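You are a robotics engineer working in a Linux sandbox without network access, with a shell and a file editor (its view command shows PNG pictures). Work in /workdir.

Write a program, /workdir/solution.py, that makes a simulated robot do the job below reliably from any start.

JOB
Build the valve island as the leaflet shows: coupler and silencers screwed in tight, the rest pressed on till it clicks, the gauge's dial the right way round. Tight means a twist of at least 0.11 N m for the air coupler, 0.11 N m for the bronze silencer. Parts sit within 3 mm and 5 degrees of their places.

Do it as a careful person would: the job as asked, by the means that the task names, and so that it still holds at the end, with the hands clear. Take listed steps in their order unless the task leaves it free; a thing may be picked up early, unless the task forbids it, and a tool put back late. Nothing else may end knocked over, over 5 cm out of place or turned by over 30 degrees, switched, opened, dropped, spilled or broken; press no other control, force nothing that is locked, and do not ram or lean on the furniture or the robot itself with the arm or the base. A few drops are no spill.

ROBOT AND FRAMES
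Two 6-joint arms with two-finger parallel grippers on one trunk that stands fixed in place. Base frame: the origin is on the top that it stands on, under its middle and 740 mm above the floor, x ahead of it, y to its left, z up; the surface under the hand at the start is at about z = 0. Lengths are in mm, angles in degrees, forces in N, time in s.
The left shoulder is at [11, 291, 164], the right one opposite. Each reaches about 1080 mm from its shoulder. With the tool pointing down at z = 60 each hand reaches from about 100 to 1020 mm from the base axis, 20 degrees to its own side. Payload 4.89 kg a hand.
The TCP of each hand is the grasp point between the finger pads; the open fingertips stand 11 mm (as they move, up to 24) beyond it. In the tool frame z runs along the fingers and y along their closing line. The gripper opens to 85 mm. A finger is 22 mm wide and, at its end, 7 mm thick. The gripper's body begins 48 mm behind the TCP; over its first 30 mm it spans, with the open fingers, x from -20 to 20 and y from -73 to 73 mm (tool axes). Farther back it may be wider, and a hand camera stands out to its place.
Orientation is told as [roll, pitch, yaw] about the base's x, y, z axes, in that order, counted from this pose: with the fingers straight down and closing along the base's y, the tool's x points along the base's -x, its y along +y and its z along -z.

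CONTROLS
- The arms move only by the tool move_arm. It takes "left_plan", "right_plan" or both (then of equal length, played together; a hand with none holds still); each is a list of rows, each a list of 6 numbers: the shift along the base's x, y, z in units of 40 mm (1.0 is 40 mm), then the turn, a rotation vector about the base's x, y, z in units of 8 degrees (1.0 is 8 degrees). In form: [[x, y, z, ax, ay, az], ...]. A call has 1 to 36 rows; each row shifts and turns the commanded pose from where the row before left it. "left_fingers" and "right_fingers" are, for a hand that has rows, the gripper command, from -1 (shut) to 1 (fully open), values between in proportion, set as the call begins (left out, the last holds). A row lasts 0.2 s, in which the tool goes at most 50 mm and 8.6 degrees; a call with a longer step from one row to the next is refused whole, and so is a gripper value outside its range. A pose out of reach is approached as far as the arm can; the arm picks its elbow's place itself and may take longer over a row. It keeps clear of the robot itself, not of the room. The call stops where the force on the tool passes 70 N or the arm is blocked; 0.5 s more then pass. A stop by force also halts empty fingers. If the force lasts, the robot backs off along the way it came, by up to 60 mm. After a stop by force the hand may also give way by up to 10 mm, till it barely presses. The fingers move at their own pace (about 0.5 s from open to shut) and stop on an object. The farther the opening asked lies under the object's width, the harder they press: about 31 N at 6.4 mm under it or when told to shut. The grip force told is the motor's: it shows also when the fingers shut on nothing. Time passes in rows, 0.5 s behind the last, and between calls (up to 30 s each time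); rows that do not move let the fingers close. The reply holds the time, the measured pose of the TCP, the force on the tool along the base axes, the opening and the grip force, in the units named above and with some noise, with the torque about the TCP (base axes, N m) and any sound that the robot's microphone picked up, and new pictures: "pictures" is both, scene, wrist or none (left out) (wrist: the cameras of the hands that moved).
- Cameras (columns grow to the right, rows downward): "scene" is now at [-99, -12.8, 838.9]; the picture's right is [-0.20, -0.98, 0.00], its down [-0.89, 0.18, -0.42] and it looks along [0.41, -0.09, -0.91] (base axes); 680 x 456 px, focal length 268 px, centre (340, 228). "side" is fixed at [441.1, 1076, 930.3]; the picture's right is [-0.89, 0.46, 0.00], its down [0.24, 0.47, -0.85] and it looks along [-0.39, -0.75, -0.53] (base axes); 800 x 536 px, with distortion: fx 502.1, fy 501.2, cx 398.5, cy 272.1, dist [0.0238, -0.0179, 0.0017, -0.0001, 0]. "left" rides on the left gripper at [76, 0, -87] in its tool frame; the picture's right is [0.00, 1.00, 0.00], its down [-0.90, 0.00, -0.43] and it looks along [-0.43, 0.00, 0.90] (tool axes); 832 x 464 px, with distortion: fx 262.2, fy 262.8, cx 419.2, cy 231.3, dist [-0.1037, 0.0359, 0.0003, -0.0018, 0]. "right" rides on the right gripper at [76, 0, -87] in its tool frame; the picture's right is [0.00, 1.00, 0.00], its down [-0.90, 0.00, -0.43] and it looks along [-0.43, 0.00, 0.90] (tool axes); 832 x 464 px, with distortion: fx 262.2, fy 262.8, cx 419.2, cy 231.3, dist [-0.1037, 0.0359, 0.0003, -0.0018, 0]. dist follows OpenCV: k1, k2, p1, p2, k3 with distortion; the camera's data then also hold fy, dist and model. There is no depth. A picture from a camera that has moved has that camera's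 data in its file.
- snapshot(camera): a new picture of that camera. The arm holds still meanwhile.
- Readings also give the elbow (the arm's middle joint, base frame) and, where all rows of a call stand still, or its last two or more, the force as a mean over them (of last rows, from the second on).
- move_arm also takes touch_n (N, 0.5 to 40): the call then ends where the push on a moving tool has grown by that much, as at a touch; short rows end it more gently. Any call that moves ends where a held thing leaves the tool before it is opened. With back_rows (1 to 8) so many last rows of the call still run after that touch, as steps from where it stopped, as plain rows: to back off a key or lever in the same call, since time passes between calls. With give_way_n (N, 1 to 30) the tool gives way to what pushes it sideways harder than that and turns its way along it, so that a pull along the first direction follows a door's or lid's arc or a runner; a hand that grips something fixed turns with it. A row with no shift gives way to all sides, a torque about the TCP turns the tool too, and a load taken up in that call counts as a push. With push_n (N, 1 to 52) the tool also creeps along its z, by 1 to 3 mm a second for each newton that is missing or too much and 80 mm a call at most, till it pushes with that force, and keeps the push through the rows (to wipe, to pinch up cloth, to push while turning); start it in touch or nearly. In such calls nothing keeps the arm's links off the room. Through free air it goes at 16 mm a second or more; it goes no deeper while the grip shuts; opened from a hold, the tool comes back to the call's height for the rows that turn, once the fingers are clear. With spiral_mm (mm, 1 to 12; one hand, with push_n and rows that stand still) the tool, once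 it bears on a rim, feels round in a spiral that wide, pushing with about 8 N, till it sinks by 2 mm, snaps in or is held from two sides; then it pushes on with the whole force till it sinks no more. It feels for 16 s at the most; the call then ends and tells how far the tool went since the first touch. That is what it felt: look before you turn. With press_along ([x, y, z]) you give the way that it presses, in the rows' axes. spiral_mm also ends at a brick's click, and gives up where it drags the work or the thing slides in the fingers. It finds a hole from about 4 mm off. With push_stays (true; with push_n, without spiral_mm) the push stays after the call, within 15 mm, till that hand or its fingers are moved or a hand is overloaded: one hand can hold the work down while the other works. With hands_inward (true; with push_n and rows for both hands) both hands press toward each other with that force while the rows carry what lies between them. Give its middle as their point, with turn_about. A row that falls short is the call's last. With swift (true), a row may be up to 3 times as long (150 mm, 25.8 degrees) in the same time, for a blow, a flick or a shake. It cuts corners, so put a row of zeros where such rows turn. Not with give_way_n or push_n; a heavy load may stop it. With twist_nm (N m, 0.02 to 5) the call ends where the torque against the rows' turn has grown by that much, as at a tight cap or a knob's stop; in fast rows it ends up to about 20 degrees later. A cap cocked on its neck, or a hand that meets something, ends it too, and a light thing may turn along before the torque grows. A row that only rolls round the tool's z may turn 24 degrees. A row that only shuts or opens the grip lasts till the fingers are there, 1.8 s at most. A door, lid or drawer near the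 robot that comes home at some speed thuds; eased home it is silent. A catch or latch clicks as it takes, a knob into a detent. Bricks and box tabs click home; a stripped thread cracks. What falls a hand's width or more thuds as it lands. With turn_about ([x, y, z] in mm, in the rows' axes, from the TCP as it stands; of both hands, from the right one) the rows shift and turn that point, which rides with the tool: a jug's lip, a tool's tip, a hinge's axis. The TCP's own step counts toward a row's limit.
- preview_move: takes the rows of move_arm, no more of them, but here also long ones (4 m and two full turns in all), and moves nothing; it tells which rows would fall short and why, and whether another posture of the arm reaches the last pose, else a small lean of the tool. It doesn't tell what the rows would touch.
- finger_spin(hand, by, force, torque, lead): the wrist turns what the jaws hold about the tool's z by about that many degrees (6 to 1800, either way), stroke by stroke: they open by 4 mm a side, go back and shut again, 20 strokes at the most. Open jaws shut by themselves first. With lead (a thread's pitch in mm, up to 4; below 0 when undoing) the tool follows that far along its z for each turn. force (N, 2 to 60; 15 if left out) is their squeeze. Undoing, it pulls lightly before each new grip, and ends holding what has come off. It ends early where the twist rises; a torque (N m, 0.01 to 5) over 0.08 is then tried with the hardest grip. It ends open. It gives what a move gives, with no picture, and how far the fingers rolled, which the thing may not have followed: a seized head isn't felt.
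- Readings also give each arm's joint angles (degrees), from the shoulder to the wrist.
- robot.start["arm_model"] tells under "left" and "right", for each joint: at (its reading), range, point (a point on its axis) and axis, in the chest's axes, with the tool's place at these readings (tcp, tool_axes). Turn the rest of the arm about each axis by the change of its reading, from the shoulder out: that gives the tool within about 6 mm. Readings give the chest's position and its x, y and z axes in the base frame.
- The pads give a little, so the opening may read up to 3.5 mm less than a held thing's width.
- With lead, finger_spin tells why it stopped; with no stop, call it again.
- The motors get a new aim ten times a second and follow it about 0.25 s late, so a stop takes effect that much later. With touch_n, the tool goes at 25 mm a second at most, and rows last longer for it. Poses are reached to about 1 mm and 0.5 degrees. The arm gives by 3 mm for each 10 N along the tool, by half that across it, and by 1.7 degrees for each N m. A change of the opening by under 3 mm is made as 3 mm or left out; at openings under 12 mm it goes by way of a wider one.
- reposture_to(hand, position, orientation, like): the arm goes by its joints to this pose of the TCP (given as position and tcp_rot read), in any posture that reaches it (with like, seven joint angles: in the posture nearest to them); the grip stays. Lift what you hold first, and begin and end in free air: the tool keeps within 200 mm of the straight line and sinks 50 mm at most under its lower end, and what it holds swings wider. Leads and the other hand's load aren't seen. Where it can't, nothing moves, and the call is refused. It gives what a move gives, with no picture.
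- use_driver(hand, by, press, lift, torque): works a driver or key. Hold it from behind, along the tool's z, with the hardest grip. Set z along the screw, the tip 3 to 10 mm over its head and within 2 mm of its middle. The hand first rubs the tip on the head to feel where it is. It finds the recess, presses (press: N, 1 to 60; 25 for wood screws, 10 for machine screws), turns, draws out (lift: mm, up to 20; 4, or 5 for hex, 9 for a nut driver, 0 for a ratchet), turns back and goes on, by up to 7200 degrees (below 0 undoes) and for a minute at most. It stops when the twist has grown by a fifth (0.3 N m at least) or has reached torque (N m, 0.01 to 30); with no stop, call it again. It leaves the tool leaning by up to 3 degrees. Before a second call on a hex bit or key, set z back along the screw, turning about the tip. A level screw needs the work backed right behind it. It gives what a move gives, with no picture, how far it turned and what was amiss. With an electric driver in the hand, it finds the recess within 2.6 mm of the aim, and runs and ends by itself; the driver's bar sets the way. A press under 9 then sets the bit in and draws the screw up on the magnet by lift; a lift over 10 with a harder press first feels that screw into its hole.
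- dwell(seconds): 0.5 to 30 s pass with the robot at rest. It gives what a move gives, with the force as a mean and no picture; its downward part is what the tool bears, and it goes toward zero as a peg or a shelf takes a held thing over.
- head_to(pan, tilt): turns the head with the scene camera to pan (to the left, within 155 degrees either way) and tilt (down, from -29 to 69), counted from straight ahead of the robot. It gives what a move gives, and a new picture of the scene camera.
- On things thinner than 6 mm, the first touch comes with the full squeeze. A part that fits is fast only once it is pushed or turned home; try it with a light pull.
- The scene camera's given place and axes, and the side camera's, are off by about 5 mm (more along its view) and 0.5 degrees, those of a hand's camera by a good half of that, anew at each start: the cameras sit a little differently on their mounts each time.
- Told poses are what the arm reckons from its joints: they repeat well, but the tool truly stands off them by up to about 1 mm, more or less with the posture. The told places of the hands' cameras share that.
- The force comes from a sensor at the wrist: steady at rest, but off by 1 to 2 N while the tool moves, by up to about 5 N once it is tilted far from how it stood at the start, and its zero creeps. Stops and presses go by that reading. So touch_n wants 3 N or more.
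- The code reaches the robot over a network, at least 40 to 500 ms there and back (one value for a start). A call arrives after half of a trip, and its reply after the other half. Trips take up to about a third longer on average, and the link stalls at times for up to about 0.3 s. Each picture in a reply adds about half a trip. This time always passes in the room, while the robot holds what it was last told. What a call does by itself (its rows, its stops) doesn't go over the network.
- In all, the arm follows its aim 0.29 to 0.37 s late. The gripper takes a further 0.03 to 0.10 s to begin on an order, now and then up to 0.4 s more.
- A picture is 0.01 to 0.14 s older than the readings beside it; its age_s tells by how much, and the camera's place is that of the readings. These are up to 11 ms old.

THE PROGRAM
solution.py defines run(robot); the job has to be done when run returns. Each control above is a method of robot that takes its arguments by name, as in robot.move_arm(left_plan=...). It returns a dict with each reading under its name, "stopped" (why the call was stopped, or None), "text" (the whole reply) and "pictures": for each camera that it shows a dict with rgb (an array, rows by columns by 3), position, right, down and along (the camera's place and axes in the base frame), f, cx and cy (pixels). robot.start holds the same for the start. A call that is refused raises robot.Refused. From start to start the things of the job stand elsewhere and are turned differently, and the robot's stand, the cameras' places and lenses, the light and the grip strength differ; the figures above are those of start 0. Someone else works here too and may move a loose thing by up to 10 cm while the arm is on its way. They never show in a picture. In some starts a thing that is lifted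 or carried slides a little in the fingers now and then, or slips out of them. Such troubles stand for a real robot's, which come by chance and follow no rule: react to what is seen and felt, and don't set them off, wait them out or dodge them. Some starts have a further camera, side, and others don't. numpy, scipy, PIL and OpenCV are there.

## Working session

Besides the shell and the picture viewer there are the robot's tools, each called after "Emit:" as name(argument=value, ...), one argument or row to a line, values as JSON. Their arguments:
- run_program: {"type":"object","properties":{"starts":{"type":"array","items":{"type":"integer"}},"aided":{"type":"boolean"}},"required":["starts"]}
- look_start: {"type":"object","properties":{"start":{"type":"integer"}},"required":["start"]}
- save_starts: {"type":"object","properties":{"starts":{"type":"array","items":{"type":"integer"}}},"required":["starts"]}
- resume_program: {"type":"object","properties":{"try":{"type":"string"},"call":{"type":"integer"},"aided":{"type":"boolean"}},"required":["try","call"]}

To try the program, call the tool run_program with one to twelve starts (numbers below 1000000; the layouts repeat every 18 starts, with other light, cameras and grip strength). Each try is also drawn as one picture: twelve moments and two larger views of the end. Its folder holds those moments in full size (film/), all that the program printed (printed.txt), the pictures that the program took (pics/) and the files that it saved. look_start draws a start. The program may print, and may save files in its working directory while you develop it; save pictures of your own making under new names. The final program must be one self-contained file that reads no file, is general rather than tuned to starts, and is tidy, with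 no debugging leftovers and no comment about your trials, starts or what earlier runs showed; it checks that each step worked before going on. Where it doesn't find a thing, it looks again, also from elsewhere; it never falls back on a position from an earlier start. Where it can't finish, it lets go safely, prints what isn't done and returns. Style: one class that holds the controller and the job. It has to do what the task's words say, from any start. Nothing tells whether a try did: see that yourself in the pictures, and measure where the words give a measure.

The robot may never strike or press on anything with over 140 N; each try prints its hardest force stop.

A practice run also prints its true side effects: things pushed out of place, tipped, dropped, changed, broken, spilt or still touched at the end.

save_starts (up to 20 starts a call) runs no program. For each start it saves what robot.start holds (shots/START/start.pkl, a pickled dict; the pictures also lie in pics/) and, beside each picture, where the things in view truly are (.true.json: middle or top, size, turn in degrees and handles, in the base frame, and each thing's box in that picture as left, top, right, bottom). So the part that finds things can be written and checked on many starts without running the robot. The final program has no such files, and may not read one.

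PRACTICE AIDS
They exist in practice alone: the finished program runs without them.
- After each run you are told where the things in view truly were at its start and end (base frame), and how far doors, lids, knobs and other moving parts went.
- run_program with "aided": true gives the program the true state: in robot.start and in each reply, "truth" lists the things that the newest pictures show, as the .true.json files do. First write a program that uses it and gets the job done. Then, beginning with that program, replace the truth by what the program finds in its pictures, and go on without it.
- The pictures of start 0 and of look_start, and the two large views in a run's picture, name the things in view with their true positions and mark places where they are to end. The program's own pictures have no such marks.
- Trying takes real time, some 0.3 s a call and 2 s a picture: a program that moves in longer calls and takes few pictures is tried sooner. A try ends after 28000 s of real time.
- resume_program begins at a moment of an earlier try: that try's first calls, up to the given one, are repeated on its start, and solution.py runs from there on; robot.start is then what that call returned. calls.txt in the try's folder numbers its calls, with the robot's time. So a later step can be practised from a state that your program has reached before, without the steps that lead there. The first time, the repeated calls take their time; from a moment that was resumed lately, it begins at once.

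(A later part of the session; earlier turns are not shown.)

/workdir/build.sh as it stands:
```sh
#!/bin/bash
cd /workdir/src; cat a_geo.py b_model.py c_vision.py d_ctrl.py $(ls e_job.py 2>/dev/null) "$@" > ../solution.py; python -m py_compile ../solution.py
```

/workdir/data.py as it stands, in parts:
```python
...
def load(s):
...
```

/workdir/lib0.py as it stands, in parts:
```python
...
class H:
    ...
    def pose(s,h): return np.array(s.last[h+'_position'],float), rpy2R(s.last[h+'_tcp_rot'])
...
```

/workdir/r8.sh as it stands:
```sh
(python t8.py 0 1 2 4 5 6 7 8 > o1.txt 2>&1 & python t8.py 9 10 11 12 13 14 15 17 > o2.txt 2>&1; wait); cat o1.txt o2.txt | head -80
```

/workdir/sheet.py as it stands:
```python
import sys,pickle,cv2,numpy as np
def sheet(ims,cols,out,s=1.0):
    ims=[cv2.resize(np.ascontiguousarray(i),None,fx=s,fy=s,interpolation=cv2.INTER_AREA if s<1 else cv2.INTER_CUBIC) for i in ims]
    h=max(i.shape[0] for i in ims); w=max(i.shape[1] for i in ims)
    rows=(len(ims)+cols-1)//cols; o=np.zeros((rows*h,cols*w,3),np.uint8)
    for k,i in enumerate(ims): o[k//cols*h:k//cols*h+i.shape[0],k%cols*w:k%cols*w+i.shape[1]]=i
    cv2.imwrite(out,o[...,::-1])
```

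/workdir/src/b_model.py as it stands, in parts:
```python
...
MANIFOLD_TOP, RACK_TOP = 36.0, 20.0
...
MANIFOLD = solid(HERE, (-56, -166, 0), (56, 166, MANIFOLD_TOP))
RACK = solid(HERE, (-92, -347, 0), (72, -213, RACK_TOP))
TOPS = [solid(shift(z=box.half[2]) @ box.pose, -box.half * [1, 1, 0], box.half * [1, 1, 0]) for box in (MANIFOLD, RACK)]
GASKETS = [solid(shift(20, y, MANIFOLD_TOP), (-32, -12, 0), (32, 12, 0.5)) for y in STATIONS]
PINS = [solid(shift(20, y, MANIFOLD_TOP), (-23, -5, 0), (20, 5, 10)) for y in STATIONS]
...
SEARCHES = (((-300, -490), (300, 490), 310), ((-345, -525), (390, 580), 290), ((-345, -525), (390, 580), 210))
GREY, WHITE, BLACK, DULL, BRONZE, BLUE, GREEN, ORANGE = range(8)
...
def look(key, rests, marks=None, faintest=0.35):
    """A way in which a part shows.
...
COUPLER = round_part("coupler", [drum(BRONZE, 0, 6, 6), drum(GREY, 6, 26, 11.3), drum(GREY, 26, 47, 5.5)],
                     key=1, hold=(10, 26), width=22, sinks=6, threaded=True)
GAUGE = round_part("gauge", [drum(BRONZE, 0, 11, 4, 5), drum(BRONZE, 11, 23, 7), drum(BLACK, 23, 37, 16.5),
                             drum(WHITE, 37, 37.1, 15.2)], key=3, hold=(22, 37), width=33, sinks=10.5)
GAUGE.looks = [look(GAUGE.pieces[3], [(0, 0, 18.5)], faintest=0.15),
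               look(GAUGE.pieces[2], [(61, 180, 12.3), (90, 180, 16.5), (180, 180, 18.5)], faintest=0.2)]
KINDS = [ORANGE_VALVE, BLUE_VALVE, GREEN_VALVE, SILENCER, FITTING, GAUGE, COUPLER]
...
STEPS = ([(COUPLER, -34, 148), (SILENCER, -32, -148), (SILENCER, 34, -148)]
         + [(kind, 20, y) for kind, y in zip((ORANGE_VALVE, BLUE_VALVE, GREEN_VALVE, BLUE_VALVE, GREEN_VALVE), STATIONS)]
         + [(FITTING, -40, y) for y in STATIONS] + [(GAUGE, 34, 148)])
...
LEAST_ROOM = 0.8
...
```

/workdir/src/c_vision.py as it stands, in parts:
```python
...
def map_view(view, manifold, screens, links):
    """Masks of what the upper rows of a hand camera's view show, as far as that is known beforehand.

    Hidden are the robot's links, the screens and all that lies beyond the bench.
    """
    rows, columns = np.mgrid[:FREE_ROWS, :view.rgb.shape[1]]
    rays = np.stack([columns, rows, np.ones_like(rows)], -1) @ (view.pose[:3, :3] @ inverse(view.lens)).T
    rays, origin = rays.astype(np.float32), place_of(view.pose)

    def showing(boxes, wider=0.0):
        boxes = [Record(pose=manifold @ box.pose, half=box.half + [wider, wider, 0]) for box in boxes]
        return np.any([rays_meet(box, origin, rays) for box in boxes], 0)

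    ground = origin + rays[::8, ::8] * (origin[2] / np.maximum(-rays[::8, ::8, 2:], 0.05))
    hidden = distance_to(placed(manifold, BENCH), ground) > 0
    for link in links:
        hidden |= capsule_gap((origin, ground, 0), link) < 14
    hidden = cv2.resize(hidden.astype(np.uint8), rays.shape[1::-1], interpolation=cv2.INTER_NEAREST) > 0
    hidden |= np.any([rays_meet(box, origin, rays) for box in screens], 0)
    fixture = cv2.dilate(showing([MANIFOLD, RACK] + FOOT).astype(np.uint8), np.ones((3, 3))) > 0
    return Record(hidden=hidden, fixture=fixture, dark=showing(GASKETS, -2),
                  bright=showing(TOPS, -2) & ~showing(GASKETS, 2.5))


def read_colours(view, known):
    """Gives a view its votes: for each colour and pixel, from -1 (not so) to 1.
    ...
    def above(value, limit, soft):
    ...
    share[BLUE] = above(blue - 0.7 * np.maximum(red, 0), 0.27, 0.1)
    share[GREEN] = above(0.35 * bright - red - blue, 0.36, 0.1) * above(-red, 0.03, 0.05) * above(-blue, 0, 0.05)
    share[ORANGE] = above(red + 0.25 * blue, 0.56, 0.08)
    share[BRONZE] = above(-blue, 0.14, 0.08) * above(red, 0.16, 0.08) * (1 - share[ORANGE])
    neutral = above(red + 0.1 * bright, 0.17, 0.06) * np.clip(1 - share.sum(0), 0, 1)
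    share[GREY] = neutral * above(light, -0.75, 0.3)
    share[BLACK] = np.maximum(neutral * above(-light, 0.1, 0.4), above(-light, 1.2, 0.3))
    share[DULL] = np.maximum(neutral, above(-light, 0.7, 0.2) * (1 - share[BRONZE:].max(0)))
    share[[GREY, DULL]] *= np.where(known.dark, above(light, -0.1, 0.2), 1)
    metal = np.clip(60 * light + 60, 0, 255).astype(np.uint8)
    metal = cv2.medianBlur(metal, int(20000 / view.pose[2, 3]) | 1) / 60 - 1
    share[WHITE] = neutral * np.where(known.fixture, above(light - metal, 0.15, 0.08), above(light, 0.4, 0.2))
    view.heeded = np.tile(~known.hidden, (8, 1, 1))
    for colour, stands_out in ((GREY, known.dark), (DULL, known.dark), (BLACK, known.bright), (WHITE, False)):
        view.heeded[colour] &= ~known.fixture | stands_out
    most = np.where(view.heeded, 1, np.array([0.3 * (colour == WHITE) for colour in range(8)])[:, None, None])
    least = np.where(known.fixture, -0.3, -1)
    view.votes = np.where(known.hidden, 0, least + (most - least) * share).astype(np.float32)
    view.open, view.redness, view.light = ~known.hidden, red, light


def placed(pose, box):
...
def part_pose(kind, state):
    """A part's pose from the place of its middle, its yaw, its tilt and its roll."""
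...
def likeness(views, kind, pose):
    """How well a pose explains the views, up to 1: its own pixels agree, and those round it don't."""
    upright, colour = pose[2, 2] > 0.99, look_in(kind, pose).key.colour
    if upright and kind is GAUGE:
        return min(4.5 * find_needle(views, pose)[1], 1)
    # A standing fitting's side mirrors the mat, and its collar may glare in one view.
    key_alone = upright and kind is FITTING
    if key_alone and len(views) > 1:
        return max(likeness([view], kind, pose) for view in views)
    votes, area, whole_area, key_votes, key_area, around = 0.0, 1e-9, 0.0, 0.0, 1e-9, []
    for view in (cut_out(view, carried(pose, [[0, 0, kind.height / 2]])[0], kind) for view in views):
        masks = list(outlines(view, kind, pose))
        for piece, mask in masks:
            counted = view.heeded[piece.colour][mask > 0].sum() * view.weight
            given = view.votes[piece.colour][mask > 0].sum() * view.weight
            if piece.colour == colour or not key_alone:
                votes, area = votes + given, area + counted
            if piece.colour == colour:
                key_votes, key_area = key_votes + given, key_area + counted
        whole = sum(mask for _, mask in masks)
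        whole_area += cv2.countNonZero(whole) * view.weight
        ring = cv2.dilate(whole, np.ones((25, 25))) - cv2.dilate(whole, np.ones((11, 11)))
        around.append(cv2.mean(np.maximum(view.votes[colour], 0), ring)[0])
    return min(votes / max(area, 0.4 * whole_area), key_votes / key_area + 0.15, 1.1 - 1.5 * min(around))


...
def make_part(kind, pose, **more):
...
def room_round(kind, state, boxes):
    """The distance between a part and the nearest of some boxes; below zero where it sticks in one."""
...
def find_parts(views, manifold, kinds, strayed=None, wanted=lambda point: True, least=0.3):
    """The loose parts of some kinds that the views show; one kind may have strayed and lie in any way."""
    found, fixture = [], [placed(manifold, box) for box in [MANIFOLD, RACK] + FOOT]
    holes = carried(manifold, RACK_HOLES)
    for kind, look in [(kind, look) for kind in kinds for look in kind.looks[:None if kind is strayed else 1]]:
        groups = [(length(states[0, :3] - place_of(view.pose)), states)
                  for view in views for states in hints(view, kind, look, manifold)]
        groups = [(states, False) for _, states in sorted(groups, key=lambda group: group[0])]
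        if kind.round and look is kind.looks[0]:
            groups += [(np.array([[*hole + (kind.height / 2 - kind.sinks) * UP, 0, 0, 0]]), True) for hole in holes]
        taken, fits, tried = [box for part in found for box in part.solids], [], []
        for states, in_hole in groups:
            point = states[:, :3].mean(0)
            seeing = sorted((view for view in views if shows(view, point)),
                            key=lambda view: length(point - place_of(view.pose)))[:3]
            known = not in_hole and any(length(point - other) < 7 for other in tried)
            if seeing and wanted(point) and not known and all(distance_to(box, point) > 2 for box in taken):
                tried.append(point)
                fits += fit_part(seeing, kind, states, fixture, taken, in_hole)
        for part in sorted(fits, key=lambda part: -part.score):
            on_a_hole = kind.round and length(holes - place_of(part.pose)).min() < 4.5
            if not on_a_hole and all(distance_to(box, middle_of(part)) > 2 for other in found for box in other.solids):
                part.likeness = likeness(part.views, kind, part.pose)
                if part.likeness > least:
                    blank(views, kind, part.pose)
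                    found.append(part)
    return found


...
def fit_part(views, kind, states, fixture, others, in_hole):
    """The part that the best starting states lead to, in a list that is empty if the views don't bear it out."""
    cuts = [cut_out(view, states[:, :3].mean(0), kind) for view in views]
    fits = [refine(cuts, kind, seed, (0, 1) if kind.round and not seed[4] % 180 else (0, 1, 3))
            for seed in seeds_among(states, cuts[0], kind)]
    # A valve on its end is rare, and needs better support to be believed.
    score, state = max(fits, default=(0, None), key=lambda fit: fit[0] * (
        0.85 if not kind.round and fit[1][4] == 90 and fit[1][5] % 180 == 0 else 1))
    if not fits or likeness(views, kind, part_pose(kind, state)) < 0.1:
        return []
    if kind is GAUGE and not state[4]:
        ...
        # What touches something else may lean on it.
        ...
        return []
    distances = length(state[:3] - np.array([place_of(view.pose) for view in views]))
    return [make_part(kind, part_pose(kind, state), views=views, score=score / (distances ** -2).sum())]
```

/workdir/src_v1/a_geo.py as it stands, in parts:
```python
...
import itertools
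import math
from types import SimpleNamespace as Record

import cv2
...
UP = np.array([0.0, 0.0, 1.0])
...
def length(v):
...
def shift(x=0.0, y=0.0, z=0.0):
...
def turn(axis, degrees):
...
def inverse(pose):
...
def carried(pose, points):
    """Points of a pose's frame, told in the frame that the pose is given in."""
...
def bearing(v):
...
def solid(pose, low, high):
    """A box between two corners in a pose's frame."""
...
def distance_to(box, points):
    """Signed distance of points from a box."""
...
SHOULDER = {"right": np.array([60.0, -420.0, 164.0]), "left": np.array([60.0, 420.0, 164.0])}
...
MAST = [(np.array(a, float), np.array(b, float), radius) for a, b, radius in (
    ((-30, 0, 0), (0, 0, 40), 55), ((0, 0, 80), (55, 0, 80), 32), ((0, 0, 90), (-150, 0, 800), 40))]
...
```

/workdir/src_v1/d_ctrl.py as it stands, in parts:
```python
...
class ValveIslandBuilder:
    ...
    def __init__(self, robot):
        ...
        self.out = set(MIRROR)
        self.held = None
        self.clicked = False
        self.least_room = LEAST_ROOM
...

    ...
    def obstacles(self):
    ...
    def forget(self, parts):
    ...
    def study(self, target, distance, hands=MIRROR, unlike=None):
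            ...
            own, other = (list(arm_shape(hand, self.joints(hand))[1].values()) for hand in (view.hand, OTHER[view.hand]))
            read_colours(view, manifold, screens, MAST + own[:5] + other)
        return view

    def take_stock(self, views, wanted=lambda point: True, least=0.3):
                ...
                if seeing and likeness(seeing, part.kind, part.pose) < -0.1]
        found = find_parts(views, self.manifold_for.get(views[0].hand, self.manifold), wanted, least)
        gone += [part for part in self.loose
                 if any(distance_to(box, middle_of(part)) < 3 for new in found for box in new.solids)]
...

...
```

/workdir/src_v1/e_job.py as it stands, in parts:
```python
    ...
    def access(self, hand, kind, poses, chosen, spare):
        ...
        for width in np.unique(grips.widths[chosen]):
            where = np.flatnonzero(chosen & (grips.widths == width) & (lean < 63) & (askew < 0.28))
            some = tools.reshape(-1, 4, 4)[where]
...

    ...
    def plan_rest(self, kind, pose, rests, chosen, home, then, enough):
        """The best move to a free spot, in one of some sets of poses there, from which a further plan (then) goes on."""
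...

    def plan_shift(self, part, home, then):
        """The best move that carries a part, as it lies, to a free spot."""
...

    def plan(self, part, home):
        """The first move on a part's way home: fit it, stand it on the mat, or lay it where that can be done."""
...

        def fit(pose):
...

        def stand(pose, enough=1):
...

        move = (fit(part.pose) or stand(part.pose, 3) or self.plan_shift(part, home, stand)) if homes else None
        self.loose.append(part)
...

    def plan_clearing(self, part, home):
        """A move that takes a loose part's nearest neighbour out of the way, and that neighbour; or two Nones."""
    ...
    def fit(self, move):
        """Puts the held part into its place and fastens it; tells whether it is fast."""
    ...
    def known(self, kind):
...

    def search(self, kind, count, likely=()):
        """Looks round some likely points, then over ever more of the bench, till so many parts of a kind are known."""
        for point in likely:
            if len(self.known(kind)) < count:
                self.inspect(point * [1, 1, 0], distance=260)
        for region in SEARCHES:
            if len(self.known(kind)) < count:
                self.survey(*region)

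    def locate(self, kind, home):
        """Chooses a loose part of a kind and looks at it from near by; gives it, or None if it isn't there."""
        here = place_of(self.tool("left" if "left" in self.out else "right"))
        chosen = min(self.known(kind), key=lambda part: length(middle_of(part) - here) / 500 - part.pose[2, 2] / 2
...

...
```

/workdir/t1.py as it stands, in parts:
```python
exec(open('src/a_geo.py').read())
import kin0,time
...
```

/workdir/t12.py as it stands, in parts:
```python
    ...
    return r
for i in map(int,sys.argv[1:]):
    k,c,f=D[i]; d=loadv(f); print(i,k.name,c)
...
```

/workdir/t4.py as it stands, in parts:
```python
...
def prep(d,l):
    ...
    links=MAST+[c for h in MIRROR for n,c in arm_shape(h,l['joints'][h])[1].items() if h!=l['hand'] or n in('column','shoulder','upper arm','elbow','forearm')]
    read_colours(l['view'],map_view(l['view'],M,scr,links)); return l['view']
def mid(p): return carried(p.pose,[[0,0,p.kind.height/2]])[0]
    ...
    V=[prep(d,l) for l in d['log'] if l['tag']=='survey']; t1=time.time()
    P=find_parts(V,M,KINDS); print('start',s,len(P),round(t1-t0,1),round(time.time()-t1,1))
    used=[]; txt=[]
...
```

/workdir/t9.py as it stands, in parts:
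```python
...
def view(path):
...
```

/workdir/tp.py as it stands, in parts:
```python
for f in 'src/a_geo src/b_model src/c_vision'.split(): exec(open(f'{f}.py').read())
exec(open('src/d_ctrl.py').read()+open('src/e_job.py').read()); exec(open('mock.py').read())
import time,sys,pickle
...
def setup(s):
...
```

View /workdir/v/a.png

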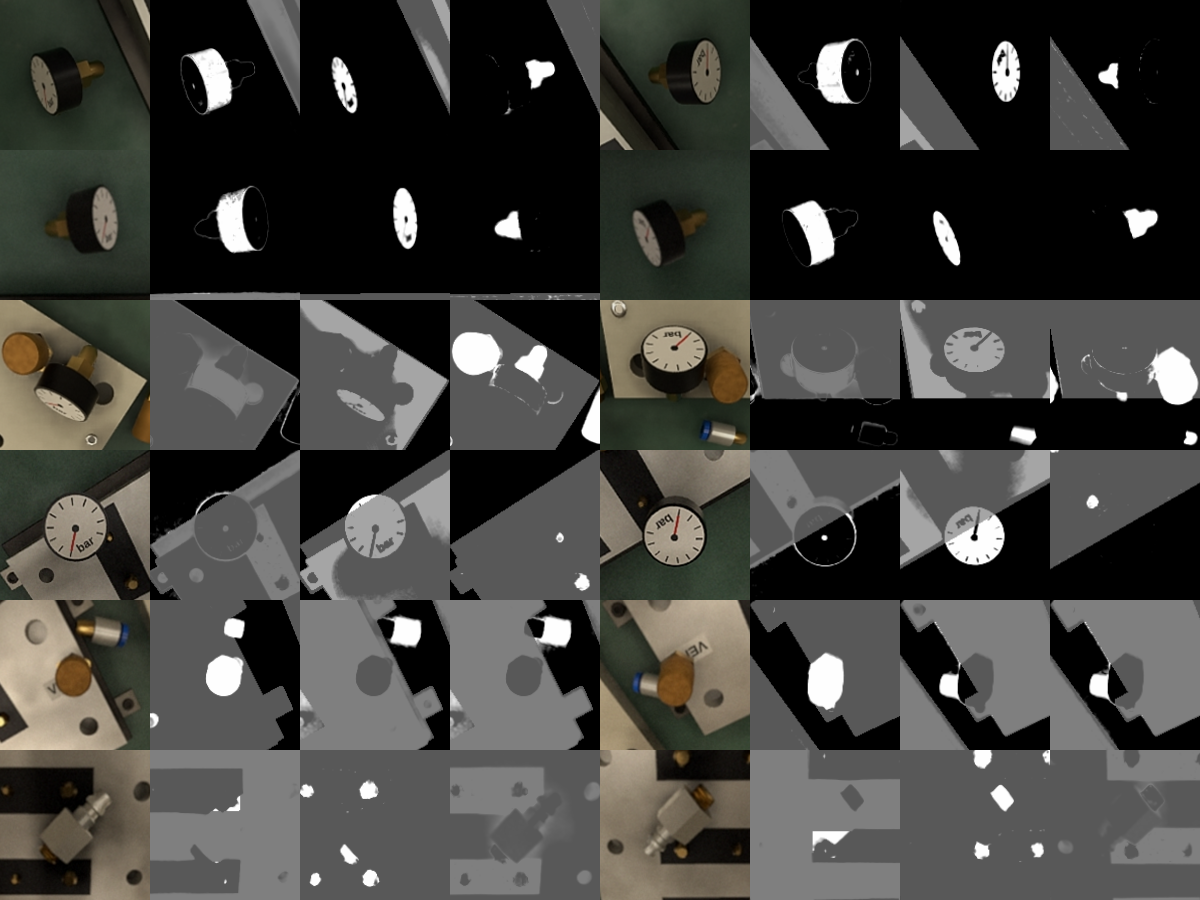

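```bash
cd /workdir; python - <<'E'
p='src/b_model.py'; s=open(p).read()
s=s.replace('''TOPS = [solid(shift(z=box.half[2]) @ box.pose, -box.half * [1, 1, 0], box.half * [1, 1, 0]) for box in (MANIFOLD, RACK)]
''','''TOPS = [Record(pose=shift(z=box.half[2]) @ box.pose, half=box.half * [1, 1, 0.01]) for box in (MANIFOLD, RACK)]
''')
open(p,'w').write(s)
s=open('t12.py').read().replace("for i in map","import vw; vw.fit_part=fit_part\nfor i in map"); open('t12.py','w').write(s)
E
python t12.py 26 33 48 63 46 47 | cut -c1-160
```

```text
26 gauge [405.  79.  12.]
   hint [367.6  79.2  54.3] 1 1 []
   hint [374.   94.9  54.3] 1 2 []
   hint [423.6  78.7  18.5] 1 2 []
   hint [418.3  73.   18.5] 1 2 []
   hint [357.6  83.4  18.5] 1 2 []
   hint [347.9  86.1  18.5] 1 2 []
   hint [410.1  76.7  14.5] 37 2 [(array([399.6,  80.9,  16.5]), 90, np.float64(0.28), np.float64(19.0))]
33 gauge [420.  47.  12.]
   hint [426.7  33.3  18.5] 1 2 []
   hint [417.6  33.3  18.5] 1 2 []
   hint [420.8  41.7  14.5] 37 2 [(array([418. ,  53.7,  16.5]), 90, np.float64(0.32), np.float64(21.8))]
48 gauge [ 364. -297.   32.]
   hint [ 345.7 -297.1   38.6] 1 2 []
   hint [ 374.1 -317.2   38.6] 1 2 []
   hint [ 357.4 -319.1   38.6] 1 2 []
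   hint [ 376.7 -266.5   38.6] 1 2 []
   hint [ 350.8 -297.6   18.5] 1 2 []
   hint [ 373.3 -321.    18.5] 1 2 []
   hint [ 376.3 -262.1   18.5] 1 2 []
   hint [ 364.4 -323.4   18.5] 1 2 []
   hint [ 362.  -317.4   28.2] 1 2 []
   hint [ 365.4 -297.3   34.7] 37 2 [(array([ 363.9, -297.7,   33.5]), 63, np.float64(0.92), np.float64(45.7))]
   hint [ 372.7 -297.9   14.5] 37 2 []
   hint [ 355.9 -298.2   14.5] 37 2 [(array([ 363.9, -297.8,   33.4]), 63, np.float64(0.91), np.float64(45.5))]
63 gauge [364.  24.  55.]
   hint [349.1  65.9  54.3] 1 2 []
   hint [373.3  23.2  54.3] 1 2 []
   hint [358.   -9.3  54.3] 1 2 []
   hint [345.7   0.2  54.3] 1 2 []
   hint [362.1  58.1  54.3] 1 2 []
   hint [355.5  68.4  18.5] 1 2 []
   hint [372.1  25.   18.5] 1 2 []
   hint [380.5  16.4  18.5] 1 2 []
   hint [352.8 -16.   18.5] 1 2 []
46 silencer [ 314. -247.   57.]
   hint [ 311.7 -190.2   46.5] 19 2 []
   hint [ 332.5 -262.8   46.5] 19 2 [(array([ 315.5, -247.1,   56.9]), 0, np.float64(0.83), np.float64(31.9))]
   hint [ 313.7 -245.6   46.5] 19 2 [(array([ 315.7, -246.8,   56.9]), 0, np.float64(0.83), np.float64(31.8))]
   hint [ 319.2 -250.9   46.5] 19 2 [(array([ 315.3, -247. ,   56.9]), 0, np.float64(0.83), np.float64(31.9))]
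   hint [ 333.7 -264.3   10.6] 19 2 []
   hint [ 310.9 -243.4   10.6] 19 2 [(array([ 321.7, -252.3,   47. ]), 43, np.float64(0.62), np.float64(35.4))]
   hint [ 328.4 -259.4   10.6] 19 2 []
47 coupler [309. -22.  47.]
   hint [310.7 -27.9  47.6] 19 2 [(array([304.6, -16. ,  46.9]), 90, np.float64(0.19), np.float64(5.3))]
   hint [310.5 -41.5  11.7] 19 2 []
```

```bash
cd /workdir; python - <<'E'
p='src/b_model.py'; s=open(p).read()
s=s.replace('''GAUGE.looks = [look(GAUGE.pieces[3], [(0, 0, 18.5)], faintest=0.15),
               look(GAUGE.pieces[2], [(61, 180, 12.3), (90, 180, 16.5), (180, 180, 18.5)], faintest=0.2)]''','''GAUGE.looks = [look(GAUGE.pieces[3], [(0, 0, 18.5)]),
               look(GAUGE.pieces[2], [(61, 180, 12.3), (90, 180, 16.5), (180, 180, 18.5)], [(0, 0, 30), (15, 0, 30)], 0.2)]''')
open(p,'w').write(s)
p='src/c_vision.py'; s=open(p).read()
s=s.replace("distances = length(state[:3] - np.array(","distances = length(state[:3] * [1, 1, 0] - np.array(")
s=s.replace('''    return min(votes / max(area, 0.4 * whole_area), key_votes''','''    # Little of the grey coupler stands out against the grey manifold.
    area = max(area, (0.15 if kind is COUPLER else 0.4) * whole_area)
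    return min(votes / area, key_votes''')
open(p,'w').write(s)
E
python t11.py; time bash r4.sh; time bash r8.sh
```

```text
47 start4/views_0249.pkl coupler [309. -22.  47.] 90 
63 start8/views_0099.pkl gauge [364.  24.  55.] 0 
73
start 0 15 1.3 6.3 min blu 0.63
   FALSE coupler [ 304.2 -189.4   59.3] [ -6.1 -99.1] 0 0.38
start 1 14 1.2 5.0
   off bronze silencer [367.0, -350.0, 10.0] 91 [ 365.4 -350.1   10.9] 97 0.79 min gau 0.59
start 2 15 1.1 7.1 min gre 0.57
   FALSE coupler [314.6 -98.6  58.7] [   3.8 -108.8] 66 0.48
start 4 16 1.2 4.3
   off push-in fitting [325.0, -274.0, 10.0] 101 [ 325.2 -274.7    8. ] 90 0.88 min gau 0.39
   FALSE coupler [ 312.8 -145.5   59.5] [  1.9 -56.2] 0 0.48
   FALSE coupler [ 312.  -191.6   59.5] [   1.1 -102.3] 0 0.54
start 5 17 1.3 9.5
   off push-in fitting [235.0, 4.0, 11.0] 105 [235.5   2.3   8. ] 90 0.54 min fit 0.54
   FALSE coupler [315.9 -99.6  55.3] [   5.7 -109. ] 70 0.57
   FALSE coupler [319.8 -50.6  47.2] [  9.6 -60. ] 90 0.34
   FALSE coupler [297.4 120.4  50.1] [-12.8 111. ] 68 0.33
start 6 14 1.2 8.1 min blu 0.50
start 7 14 1.3 5.4 min gau 0.67
start 8 14 1.1 3.5 min gau 0.56
start 9 15 1.3 5.2
   MISSED push-in fitting [132.0, -316.0, 8.0] 90 min fit 0.49
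   FALSE coupler [298.2 101.2  51. ] [-11.6  90.5] 64 0.36
   FALSE coupler [ 120.3 -319.2   11. ] [-189.5 -330. ] 90 0.42
start 10 16 1.3 3.7
   MISSED blue solenoid valve [176.0, -73.0, 12.0] 90 min blu 0.51
   FALSE blue valve [165.5 -59.7  32. ] [-144.3   29.8] 90 0.67
   FALSE fitting [182.8 -91.7  17.2] [-126.9   -2.2] 0 0.7
   FALSE coupler [ 310.8 -190.6   59.2] [   1.  -101.1] 0 0.36
start 11 14 1.2 4.6 min blu 0.47
start 12 14 1.1 4.5 min gau 0.58
start 13 15 1.2 8.2 min gau 0.55
   FALSE coupler [297.1 101.3  50.3] [-13.7  91.5] 69 0.33
start 14 15 1.4 7.8
   off air coupler [409.0, -316.0, 11.0] 90 [ 408.3 -316.1   11.3] 98 0.78 min gau 0.50
   FALSE coupler [ 305.1 -187.6   58.9] [ -4.9 -97.8] 0 0.36
start 15 17 1.4 6.5
   off bronze silencer [396.0, -395.0, 10.0] 91 [ 394.7 -394.1   11.8] 83 0.92
   off bronze silencer [393.0, -334.0, 10.0] 91 [ 391.1 -335.5   14.2] 78 0.89 min ora 0.56
   FALSE coupler [ 311.  -192.    59.5] [   1.1 -101.9] 0 0.5
   FALSE coupler [ 310.8 -146.4   59.5] [  0.9 -56.4] 0 0.38
   FALSE coupler [299.9  10.5  61.6] [ -9.9 100.5] 64 0.32
start 17 14 1.1 5.6
   MISSED pressure gauge [207.0, -399.0, 19.0] 0
   off air coupler [368.0, -294.0, 19.0] 48 [ 366.8 -285.7   23.5] 0 0.91 min fit 0.56
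   FALSE coupler [ 310.  -192.1   59.2] [   0.5 -101.7] 0 0.42
0 gauge yaw -0.4; 1 gauge yaw -0.5; 1 FALSE coupler [11.4 20.2 -1. ] 39
2 gauge yaw -0.2; 2 push-in fitting [ 268. -184.   10.] 101 [ 0.5 -0.1 -0. ] 101 83
4 gauge yaw -1.4; 4 bronze silencer [ 423. -342.   10.] 91 [ 3.3 -0.8 -0. ] 90 80
4 push-in fitting [ 325. -274.   10.] 101 [1.3 0.7 0.8] 102 92
5 gauge yaw -1.3; 5 push-in fitting [235.   4.  11.] 105 [ 0.4 -0.7 -0.4] 105 77
5 push-in fitting [390. 117.   9.] 73 [ 0.5 -0.4  0. ] 73 64
6 gauge yaw -0.2; 7 gauge yaw -0.3; 7 FALSE fitting [ -9.7 -76.1  16.7] 43
8 gauge yaw -0.4; 
encer 16 [ 0.39  0.18 -0.02  0.87] [1.05 0.71 0.08 0.04]
gauge 8 [ 0.4  -0.03 -0.38  1.  ] [0.69 0.32 0.26 0.  ]
tting 40 [0.33 0.01 0.01 0.78] [0.61 0.57 0.14 0.06]
upler 8 [ 0.52 -0.03  0.    0.8 ] [0.75 0.52 0.   0.07]
valve 40 [ 0.37 -0.1  -0.01  0.82] [0.65 0.71 0.08 0.07]
0.5463918149471283
9 gauge yaw -0.8; 10 gauge yaw 0.3; 10 push-in fitting [ 236. -212.   11.] 107 [-0.5 -0.2 -1. ] 106 71
11 gauge yaw -0.0; 12 gauge yaw -0.2; 12 bronze silencer [ 400. -756.   10.] 91 [ 2. -1. -0.] 90 79
13 gauge yaw -1.0; 13 air coupler [ 353. -180.   14.] 83 [-0.3  0.8  0.6] 82 81
14 gauge yaw -0.1; 15 gauge yaw -1.1; 17 gauge yaw 0.1; 17 bronze silencer [ 403. -376.   10.] 91 [-1.3  1.8 -0. ] 90 81
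17 air coupler [ 368. -294.   19.] 48 [-1.1 -1.2  1.5] 47 81

encer 16 [-0.14  0.03 -0.05  0.85] [0.94 0.84 0.15 0.05]
gauge 8 [-0.01  0.   -0.22  1.  ] [0.61 0.48 0.43 0.  ]
tting 40 [-0.16 -0.02 -0.02  0.77] [0.63 0.7  0.15 0.05]
upler 8 [-0.07 -0.11  0.26  0.76] [0.87 0.64 0.51 0.05]
valve 39 [-0.12 -0.14 -0.06  0.8 ] [0.72 0.5  0.17 0.07]
0.535723926784756
real	1m8.971s
user	2m12.670s
sys	0m1.326s

real	1m1.707s
user	1m59.493s
sys	0m1.143s
```

```bash
cd /workdir; python - <<'E'
p='src/c_vision.py'; s=open(p).read()
s=s.replace('''    # Little of the grey coupler stands out against the grey manifold.
    area = max(area, (0.15 if kind is COUPLER else 0.4) * whole_area)
    return min(votes / area, key_votes''','''    return min(votes / max(area, 0.4 * whole_area), key_votes''')
s=s.replace('''    return Record(hidden=hidden, fixture=fixture, dark=showing(GASKETS, -2),
                  bright=showing(TOPS, -2) & ~showing(GASKETS, 2.5))''','''    return Record(hidden=hidden, fixture=fixture, bright=showing(TOPS, -2) & ~showing(GASKETS, 2.5))''')
s=s.replace('''    share[[GREY, DULL]] *= np.where(known.dark, above(light, -0.1, 0.2), 1)
''','')
s=s.replace('''    for colour, stands_out in ((GREY, known.dark), (DULL, known.dark), (BLACK, known.bright), (WHITE, False)):
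        view.heeded[colour] &= ~known.fixture | stands_out
''','''    view.heeded[[GREY, WHITE, DULL]] &= ~known.fixture
    view.heeded[BLACK] &= ~known.fixture | known.bright
''')
open(p,'w').write(s)
E
python t4.py 9 10 17 4
mkdir -p old; cp data.py t4.py sheet.py old/; cd old; sed -i "s#src/#src_v1/#g" data.py; sed -i "s/map_view(l\['view'\],M,scr,links)/M,scr,links/; s/find_parts(V,M,KINDS)/find_parts(V,M)/" t4.py; python t4.py 9 10 17 4
```

```text
start 9 14 1.1 4.7
   MISSED push-in fitting [132.0, -316.0, 8.0] 90
  min fit 0.49
   FALSE coupler [ 120.3 -319.2   11. ] [-189.5 -330. ] 90 0.42
start 10 15 1.1 3.5
   MISSED blue solenoid valve [176.0, -73.0, 12.0] 90
  min blu 0.51
   FALSE blue valve [165.5 -59.7  32. ] [-144.3   29.8] 90 0.67
   FALSE fitting [182.8 -91.7  17.2] [-126.9   -2.2] 0 0.7
start 17 13 1.0 5.0
   MISSED pressure gauge [207.0, -399.0, 19.0] 0
   off air coupler [368.0, -294.0, 19.0] 48 [ 366.8 -285.7   23.5] 0 0.91
  min fit 0.56
start 4 14 1.2 3.6
   off push-in fitting [325.0, -274.0, 10.0] 101 [ 325.2 -274.7    8. ] 90 0.88
  min gau 0.39
start 9 14 0.9 4.4
   MISSED push-in fitting [132.0, -316.0, 8.0] 90
  min fit 0.49
   FALSE coupler [ 120.3 -319.2   11. ] [-189.5 -330. ] 90 0.42
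start 10 15 0.9 3.4
   MISSED blue solenoid valve [176.0, -73.0, 12.0] 90
  min blu 0.51
   FALSE blue valve [165.5 -59.7  32. ] [-144.3   29.8] 90 0.67
   FALSE fitting [182.8 -91.7  17.2] [-126.9   -2.2] 0 0.3
start 17 13 0.8 4.6
   MISSED pressure gauge [207.0, -399.0, 19.0] 0
   off air coupler [368.0, -294.0, 19.0] 48 [ 366.8 -285.7   23.5] 0 0.91
  min fit 0.56
start 4 14 0.8 3.5
   off push-in fitting [325.0, -274.0, 10.0] 101 [ 325.2 -274.7    8. ] 90 0.88
  min gau 0.40
```

```bash
cd /workdir; python - <<'E'
p='src/c_vision.py'; s=open(p).read()
s=s.replace('''    for kind, look in [(kind, look) for kind in kinds for look in kind.looks[:None if kind is strayed else 1]]:
''','''    looks = [(kind, kind.looks[0]) for kind in kinds]
    for kind, look in looks + [(kind, look) for kind in kinds if kind is strayed for look in kind.looks[1:]]:
''')
open(p,'w').write(s)
p='src/d_ctrl.py'; s=open(p).read()
s=s.replace("read_colours(view, manifold, screens, MAST + own[:5] + other)","read_colours(view, map_view(view, manifold, screens, MAST + own[:5] + other))")
s=s.replace('''        found = find_parts(views, self.manifold_for.get(views[0].hand, self.manifold), wanted, least)
''','''        kinds = [kind for kind in KINDS if any(kind is step[0] for step in STEPS[len(self.fitted):])]
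        manifold = self.manifold_for.get(views[0].hand, self.manifold)
        found = find_parts(views, manifold, kinds, self.strayed, wanted, least)
''')
s=s.replace("        self.held = None\n        self.clicked","        self.held = self.strayed = None\n        self.clicked")
open(p,'w').write(s)
p='src/e_job.py'; s=open(p).read()
s=s.replace("(askew < 0.28)","(askew < 0.4)")
a=s.index("    def plan_shift("); b=s.index("    def plan(self")
s=s[:a]+'''    def plan_laying(self, part, home, then):
        """The best move that lays a part on a free spot, if possible with the same side up."""
        rests = [part_pose(part.kind, np.array([0, 0, height, bearing(part.pose[:3, 2]), tilt, roll]))
                 for look in part.kind.looks for tilt, roll, height in look.rests if tilt <= 90]
        rests.sort(key=lambda rest: -rest[2, :3] @ part.pose[2, :3])
        rests = [turn("z", quarter + np.arange(-30, 31, 30)) @ rest for rest in rests[:3] for quarter in (0, 90, -90, 180)]
        return self.plan_rest(part.kind, part.pose, rests, self.grips[part.kind.name].leans >= 0, home, then, 2)

'''+s[b:]
s=s.replace("self.plan_shift(","self.plan_laying(")
a=s.index("    def search("); b=s.index("    def locate(")
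s=s[:a]+'''    def search(self, kind, count, likely=()):
        """Looks round some likely points, then over ever more of the bench, till so many parts of a kind are known."""
        looks = [partial(self.inspect, point * [1, 1, 0], distance=260) for point in likely]
        looks += [partial(self.survey, *SEARCHES[0])]
        looks += [partial(self.inspect, point, distance=200) for point in carried(self.manifold, NOOKS)]
        looks += [partial(self.survey, *region) for region in SEARCHES[1:]]
        for look_round in looks:
            if len(self.known(kind)) < count:
                self.strayed = kind
                look_round()

'''+s[b:]
open(p,'w').write(s)
p='src/a_geo.py'; s=open(p).read()
s=s.replace("import math\n","import math\nfrom functools import partial\n"); open(p,'w').write(s)
p='src/b_model.py'; s=open(p).read()
s=s.replace('''
GREY, WHITE''','''# Points to look down on, for what has fallen between the things on the manifold or beside the rack.
NOOKS = [(10, y, MANIFOLD_TOP) for y in (125, 75, 25, -25, -75, -125, -190, -280)]

GREY, WHITE''',1); open(p,'w').write(s)
E
cat mock.py | head -30; sed -i 's/plan_shift/plan_laying/' tp.py
cat > tf.py <<'E'
from tp import *
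INV=pickle.load(open('inv.pkl','rb'))
K={k.name:k for k in KINDS}; rng=np.random.default_rng(int(sys.argv[1]))
lean=lambda T:np.degrees(np.arccos(np.clip(-T[2,2],-1,1)))
tilt=lambda T:np.degrees(np.arccos(np.clip(T[2,2],-1,1)))
for trial in range(int(sys.argv[2])):
    s=int(rng.choice([0,1,6,7,11])); m,b=setup(s); step=int(rng.choice([0,1,3,4,5,6,7,8,10,12,13,13,13]))
    kind,x,y=STEPS[step]; home=shift(x,y,36-kind.sinks)
    b.fitted=[make_part(k,b.manifold@shift(u,v,36-k.sinks)) for k,u,v in STEPS[:step]]
    need=[k.name for k,_,_ in STEPS[step+1:]]; b.loose=[]
    for n,P in INV[s]:
        if n in need: need.remove(n); b.loose.append(make_part(K[n],P))
    rests=[r for l in kind.looks for r in l.rests]; 
    while True:
        t,r,h=rests[-1 if rng.random()<.3 else rng.integers(len(rests))]; p=carried(b.manifold,[[rng.uniform(-170,170),rng.uniform(-380,300),0]])[0]
        if rng.random()<.3: p=carried(b.manifold,[[rng.uniform(-50,50),rng.uniform(-330,160),0]])[0]
        lev=max([0]+[b.manifold[2,3]+q.pose[2,3] for q in TOPS if distance_to(placed(b.manifold,q),p+q.pose[2,3]*UP)<0.5])
        st=np.array([*p[:2],h+lev,rng.uniform(0,360),t,r])
        if room_round(kind,st,b.obstacles())>-0.7 and min(length(p[:2]-c[:2]) for c in [0*UP,*SHOULDER.values()])>110: break
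    part=make_part(kind,part_pose(kind,st)); b.loose.append(part); t0=time.time()
    txt='L%d %s %s t%d/%d:'%(s,kind.name,carried(inverse(b.manifold),[st[:3]])[0],t,r)
    for k in range(5):
        mv=b.plan(part,home)
        if mv is None:
            mv,o=b.plan_clearing(part,home)
            if mv: txt+=' CLEAR'; b.forget([o]); b.loose.insert(0,make_part(o.kind,mv.place@inverse(mv.grip))); mv=b.plan(part,home)
        while mv is None and b.least_room>-3: b.least_room-=2; txt+=' DARE'; mv=b.plan(part,home)
        b.least_room=LEAST_ROOM
        if mv is None: txt+=' NOPLAN'; break
        P=mv.place@inverse(mv.grip); txt+=' %s%.0f>%.0f(t%.0f)'%(mv.hand[0],lean(mv.pick),lean(mv.place),tilt(P))
        if mv.final: break
        b.forget([part]); part=make_part(kind,P); b.loose.append(part)
    print(txt,'cpu %.0f'%(time.time()-t0),flush=True)
E
(timeout 550 python tf.py 1 40 > o1.txt 2>&1 & timeout 550 python tf.py 2 40 > o2.txt 2>&1; wait); cat o1.txt o2.txt | sort -k2,2 | cut -c1-130
```

```text
import geo,copy
class Mock:
    class Refused(Exception): pass
    def __init__(s,n):
        s.start=geo.start(n); s.st={k:v for k,v in s.start.items() if k not in('pictures','text','arm_model')}; s.short=0
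        s.T={h:arm_shape(h,np.delete(s.start[h+'_joint angles'],2))[0] for h in MIRROR}
    def move_arm(s,**k):
        s.st={a:b for a,b in s.st.items() if 'reach' not in a}; s.st['stopped']=None
        for h in MIRROR:
            if h+'_plan' not in k: continue
            assert 1<=len(k[h+'_plan'])<=36
            for r in k[h+'_plan']:
                d=np.array(r[:3])*40; w=np.array(r[3:])*8; assert length(d)<=50 and length(w)<=8.6,(d,w)
                T=s.T[h].copy(); T[:3,3]+=d; T[:3,:3]=Rotation.from_rotvec(w,degrees=True).as_matrix()@T[:3,:3]
                s.T[h]=T; s.st['time_s']+=0.2
            lo,hi=JOINT_LOW.copy(),JOINT_HIGH.copy(); JOINT_LOW[:]-=2; JOINT_HIGH[:]+=2
            q=joints_for(h,s.T[h]); JOINT_LOW[:]=lo; JOINT_HIGH[:]=hi
            if np.isnan(q).any(): s.st['out of reach']=1; s.short+=1; print('SHORT',h,s.T[h][:3,3]); continue
            s.st[h+'_joint angles']=list(np.insert(q,2,0)); s.st[h+'_position']=list(s.T[h][:3,3])
            s.st[h+'_tcp_rot']=list(Rotation.from_matrix((s.T[h]@TOOL_DOWN)[:3,:3]).as_euler('xyz',degrees=True))
            if h+'_fingers' in k: s.st[h+'_finger_gap']=(k[h+'_fingers']+1)*42.5
        s.st['time_s']+=0.9
        return dict(s.st)
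MAN={0:(310,-90),1:(310,10),2:(310,10),3:(310,10),4:(310,-90),5:(310,10),6:(260,-40),7:(260,-240),8:(310,-90),9:(310,10),10:(310,-90),11:(260,-440),12:(260,-440),13:(310,10),14:(310,-90),15:(310,-90),16:(310,10),17:(310,-90)}
L0 blue valve [  63. -274.   46.] t0/0: l0>0(t0) cpu 0
L0 blue valve [-137.  124.   20.] t162/180: DARE DARE NOPLAN cpu 6
L0 blue valve [-161.  132.   12.] t90/-90: r0>0(t90) l37>52(t0) l8>8(t0) cpu 2
L0 blue valve [-32. 283.  12.] t90/-90: r52>38(t0) l0>0(t0) cpu 1
L1 blue valve [  1. 257.  32.] t90/0: r45>45(t0) r0>0(t0) cpu 1
L1 blue valve [ 113. -337.   20.] t162/180: r19>52(t90) r45>45(t0) r0>0(t0) cpu 1
L11 blue valve [ 107. -317.   20.] t162/180: r42>30(t90) r53>38(t0) r0>0(t0) cpu 1
L11 blue valve [14. 88. 48.] t90/-90: l0>0(t90) r45>45(t0) l0>0(t0) cpu 2
L6 blue valve [ 108. -300.   12.] t90/90: r45>45(t0) r0>0(t0) cpu 1
L7 blue valve [   0. -328.   52.] t90/180: l45>45(t0) l0>0(t0) cpu 1
L7 blue valve [  67. -321.   52.] t90/0: r30>60(t0) r0>0(t0) cpu 0
L7 blue valve [ -18. -127.   48.] t90/-90: l0>0(t90) r45>45(t0) l15>15(t0) cpu 2
L0 coupler [ -21. -229.   44.] t0/0: l0>0(t0) cpu 0
L0 coupler [ -38. -131.   47.] t90/180: l45>45(t0) r0>0(t0) cpu 1
L0 coupler [ -42. -197.   24.] t0/0: l0>0(t0) cpu 0
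L11 coupler [ -6. 228.  11.] t90/180: l37>52(t0) l0>0(t0) cpu 1
L11 coupler [-126.  174.   11.] t90/180: l8>8(t90) r52>38(t0) l0>0(t0) cpu 2
L11 coupler [-169.  237.   11.] t90/180: r38>52(t0) l0>0(t0) cpu 1
L6 coupler [ -29. -262.   31.] t90/180: l37>52(t0) l0>0(t0) cpu 1
L7 coupler [  -3. -241.   31.] t90/180: r52>38(t0) l0>0(t0) cpu 0
L7 coupler [-138.  275.   11.] t90/180: l15>0(t90) r30>60(t0) l0>0(t0) cpu 2
L0 fitting [ -83. -269.   28.] t90/180: r47>45(t0) l0>0(t0) cpu 2
L0 fitting [ 157. -200.    8.] t90/180: r0>0(t90) l30>60(t0) r0>0(t0) cpu 16
L0 fitting [ 161. -145.    8.] t90/180: r30>60(t0) r0>0(t0) cpu 4
L1 fitting [   1. -369.   17.] t0/0: r0>0(t0) cpu 1
L1 fitting [  54. -228.   28.] t90/180: l0>0(t90) r30>60(t0) r0>0(t0) cpu 7
L1 fitting [  87. -133.    8.] t90/180: l0>0(t90) l45>45(t0) r0>0(t0) cpu 9
L11 fitting [  11. -260.   28.] t90/180: r0>0(t90) r45>45(t0) r8>8(t0) cpu 4
L11 fitting [ 139. -196.    8.] t90/180: r38>52(t0) r15>15(t0) cpu 1
L11 fitting [ 16. 266.   8.] t90/180: r60>30(t0) l0>0(t0) cpu 1
L11 fitting [ 41. -78.  53.] t0/0: DARE r8>8(t0) cpu 3
L11 fitting [-152.  284.   17.] t0/0: l15>15(t0) cpu 0
L6 fitting [   5. -203.   17.] t0/0: DARE r15>15(t0) cpu 14
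L6 fitting [-32. -29.  44.] t90/180: l0>0(t90) l37>52(t0) l0>0(t0) cpu 5
L0 gauge [  98. -250.   18.] t0/0: l0>0(t0) cpu 1
L0 gauge [ 26. 277.  12.] t61/180: l31>30(t0) l0>0(t0) cpu 11
L0 gauge [-55. 215.  18.] t0/0: r0>0(t0) cpu 1
L0 gauge [166. 136.  18.] t180/180: l60>30(t90) r45>45(t0) l0>0(t0) cpu 12
L1 gauge [ -40. -231.   32.] t61/180: r24>38(t0) r0>0(t0) cpu 6
L1 gauge [-24. -78.  54.] t180/180: DARE DARE NOPLAN cpu 23
L11 gauge [ 98. 242.  18.] t0/0: r0>0(t0) cpu 1
L6 gauge [ 33. 142.  48.] t61/180: DARE l13>60(t0) l0>0(t0) cpu 32
L6 gauge [111. 173.  18.] t180/180: r60>30(t90) r45>45(t0) l0>0(t0) cpu 13
L6 gauge [163. 274.  12.] t61/180: r31>30(t0) r0>0(t0) cpu 10
L7 gauge [ -35. -308.   38.] t180/180: r60>30(t90) l38>52(t0) r0>0(t0) cpu 6
L7 gauge [ -60. -257.   38.] t180/180: r60>30(t90) l53>38(t0) r0>0(t0) cpu 6
L7 gauge [ 158. -226.   16.] t90/180: r33>60(t0) r0>0(t0) cpu 3
L7 gauge [142. 182.  18.] t0/0: r0>0(t0) cpu 1
L0 green valve [-113. -192.   12.] t90/-90: l0>0(t90) r45>45(t0) l0>0(t0) cpu 1
L0 green valve [-42. 142.  62.] t0/0: l0>0(t0) cpu 0
L0 green valve [-74. 181.  20.] t162/180: DARE DARE r57>15(t90) l38>52(t0) r0>0(t0) cpu 3
L1 green valve [ 95. 189.  26.] t0/0: r0>0(t0) cpu 0
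L1 green valve [-118.  -28.   32.] t90/180: r0>0(t90) l52>38(t0) r0>0(t0) cpu 1
L1 green valve [-96. 259.  32.] t90/180: r8>8(t90) r53>38(t0) r0>0(t0) cpu 4
L6 green valve [ 153. -168.   26.] t0/0: l0>0(t0) cpu 0
L6 green valve [-107.  151.   32.] t90/0: l8>8(t90) r45>45(t0) r0>0(t0) cpu 2
L6 green valve [152. 274.  20.] t162/180: l19>52(t90) l45>45(t0) r0>0(t0) cpu 2
L6 green valve [161.  23.  20.] t162/180: r27>45(t90) r45>45(t0) l0>0(t0) cpu 3
L7 green valve [   4. -282.   52.] t90/180: l30>60(t0) l0>0(t0) cpu 1
L7 green valve [-52. -32.  56.] t162/180: l19>53(t90) l30>60(t0) l0>0(t0) cpu 1
L7 green valve [123. 216.  26.] t0/0: l0>0(t0) cpu 0
L1 orange valve [-48.  78.  56.] t162/180: r27>45(t90) r30>60(t0) r0>0(t0) cpu 1
L1 orange valve [117. -29.  20.] t162/180: r27>45(t90) r45>45(t0) l0>0(t0) cpu 3
L11 orange valve [-148.  276.   20.] t162/180: l27>45(t90) r52>38(t0) l0>0(t0) cpu 2
L11 orange valve [-26.  51.  68.] t90/180: l8>8(t90) l30>60(t0) l0>0(t0) cpu 1
L6 orange valve [  45. -121.   48.] t90/90: l45>45(t0) l0>0(t0) cpu 1
L6 orange valve [ -41. -227.   52.] t90/180: r45>45(t0) l0>0(t0) cpu 1
L6 orange valve [-40. -96.  48.] t90/-90: l30>60(t0) r0>0(t0) cpu 1
L6 orange valve [-42.  44.  48.] t90/90: r52>38(t0) l0>0(t0) cpu 1
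L7 orange valve [  20. -106.   68.] t90/180: r45>45(t0) l0>0(t0) cpu 1
L7 orange valve [ -87. -342.   32.] t90/-90: r45>45(t0) l0>0(t0) cpu 0
L7 orange valve [-27. -59.  56.] t162/180: DARE DARE NOPLAN cpu 3
L1 silencer [  65. -259.   41.] t0/0: r0>0(t0) cpu 0
L1 silencer [ -37. -222.   30.] t90/180: r45>45(t0) r0>0(t0) cpu 1
L1 silencer [-29. -65.  46.] t90/180: l38>52(t0) l0>0(t0) cpu 1
L11 silencer [  -4. -214.   30.] t90/180: r30>60(t0) r0>0(t0) cpu 0
L11 silencer [  28. -320.   30.] t90/180: r0>0(t90) r45>45(t0) r0>0(t0) cpu 1
L11 silencer [  41. -214.   30.] t90/180: r45>45(t0) r0>0(t0) cpu 0
L11 silencer [-150. -238.   21.] t0/0: r0>0(t0) cpu 0
L6 silencer [143. -52.  10.] t90/180: l30>60(t0) l0>0(t0) cpu 1
```

```bash
cd /workdir; python - <<'E'
p='src/e_job.py'; s=open(p).read()
a=s.index("    def plan_laying("); b=s.index("    def plan(self")
s=s[:a]+'''    def plan_laying(self, part, home, then=None):
        """The best move that lays a part on a free spot, if possible with the same side up."""
        kind = part.kind
        rests = [part_pose(kind, np.array([0, 0, height, bearing(part.pose[:3, 2]), tilt, roll]))
                 for look in kind.looks for tilt, roll, height in look.rests if tilt <= 90 or then is None]
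        rests.sort(key=lambda rest: -rest[2, :3] @ part.pose[2, :3])
        rests = [turn("z", quarter + np.arange(-30, 31, 30)) @ rest
                 for rest in rests[:3] for quarter in (0, 90, -90, 180)]
        any_grip = self.grips[kind.name].leans >= 0
        return self.plan_rest(kind, part.pose, rests, any_grip, home, then or (lambda pose: Record(cost=0)), 2)

'''+s[b:]
s=s.replace('''        move = (fit(part.pose) or stand(part.pose, 3) or self.plan_laying(part, home, stand)) if homes else None
''','''        move = (fit(part.pose) or stand(part.pose, 3) or self.plan_laying(part, home, stand)
                or self.plan_laying(part, home)) if homes else None
''')
s=s.replace("self.plan_laying(other, home, lambda pose: Record(cost=0))","self.plan_laying(other, home)")
open(p,'w').write(s)
s=open('tf.py').read()
s=s.replace("step=int(rng.choice([0,1,3,4,5,6,7,8,10,12,13,13,13]))","step=int(rng.choice(eval(sys.argv[3])))").replace("rng.random()<.3 else rng.integers","rng.random()<float(sys.argv[4]) else rng.integers")
open('tf.py','w').write(s)
E
(timeout 280 python tf.py 3 40 "[3,4,5,6,7]" 1 > o1.txt 2>&1 & timeout 280 python tf.py 4 40 "[8,9,10,11,12]" 1 > o2.txt 2>&1; wait); cat o1.txt o2.txt | wc -l; cat o1.txt o2.txt | grep -E "DARE|NOPLAN|CLEAR|t162\)|Err" | cut -c1-130; ./build.sh x_log.py
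```

```text
80
L11 orange valve [   4. -105.   56.] t162/180: DARE r3>3(t162) r3>3(t162) r3>3(t162) r11>10(t162) r3>3(t162) cpu 2
L7 green valve [-29.  74.  56.] t162/180: l4>4(t162) l34>38(t90) r45>45(t0) l15>15(t0) cpu 2
L6 orange valve [91. 87. 20.] t162/180: r25>25(t162) l19>52(t90) r45>45(t0) r0>0(t0) cpu 4
L1 green valve [-131.  228.   20.] t162/180: CLEAR r19>52(t90) r30>60(t0) r0>0(t0) cpu 2
L7 blue valve [94. 53. 20.] t162/180: r3>3(t162) r19>52(t90) r37>52(t0) r0>0(t0) cpu 3
L0 blue valve [-146.  136.   20.] t162/180: l3>3(t162) l11>11(t162) l3>3(t162) l3>3(t162) r20>53(t90) cpu 4
L7 green valve [-141.  172.   20.] t162/180: r3>3(t162) l3>3(t162) l20>52(t90) r30>60(t0) l0>0(t0) cpu 2
L11 fitting [-91. -16.   8.] t90/180: DARE DARE NOPLAN cpu 3
```

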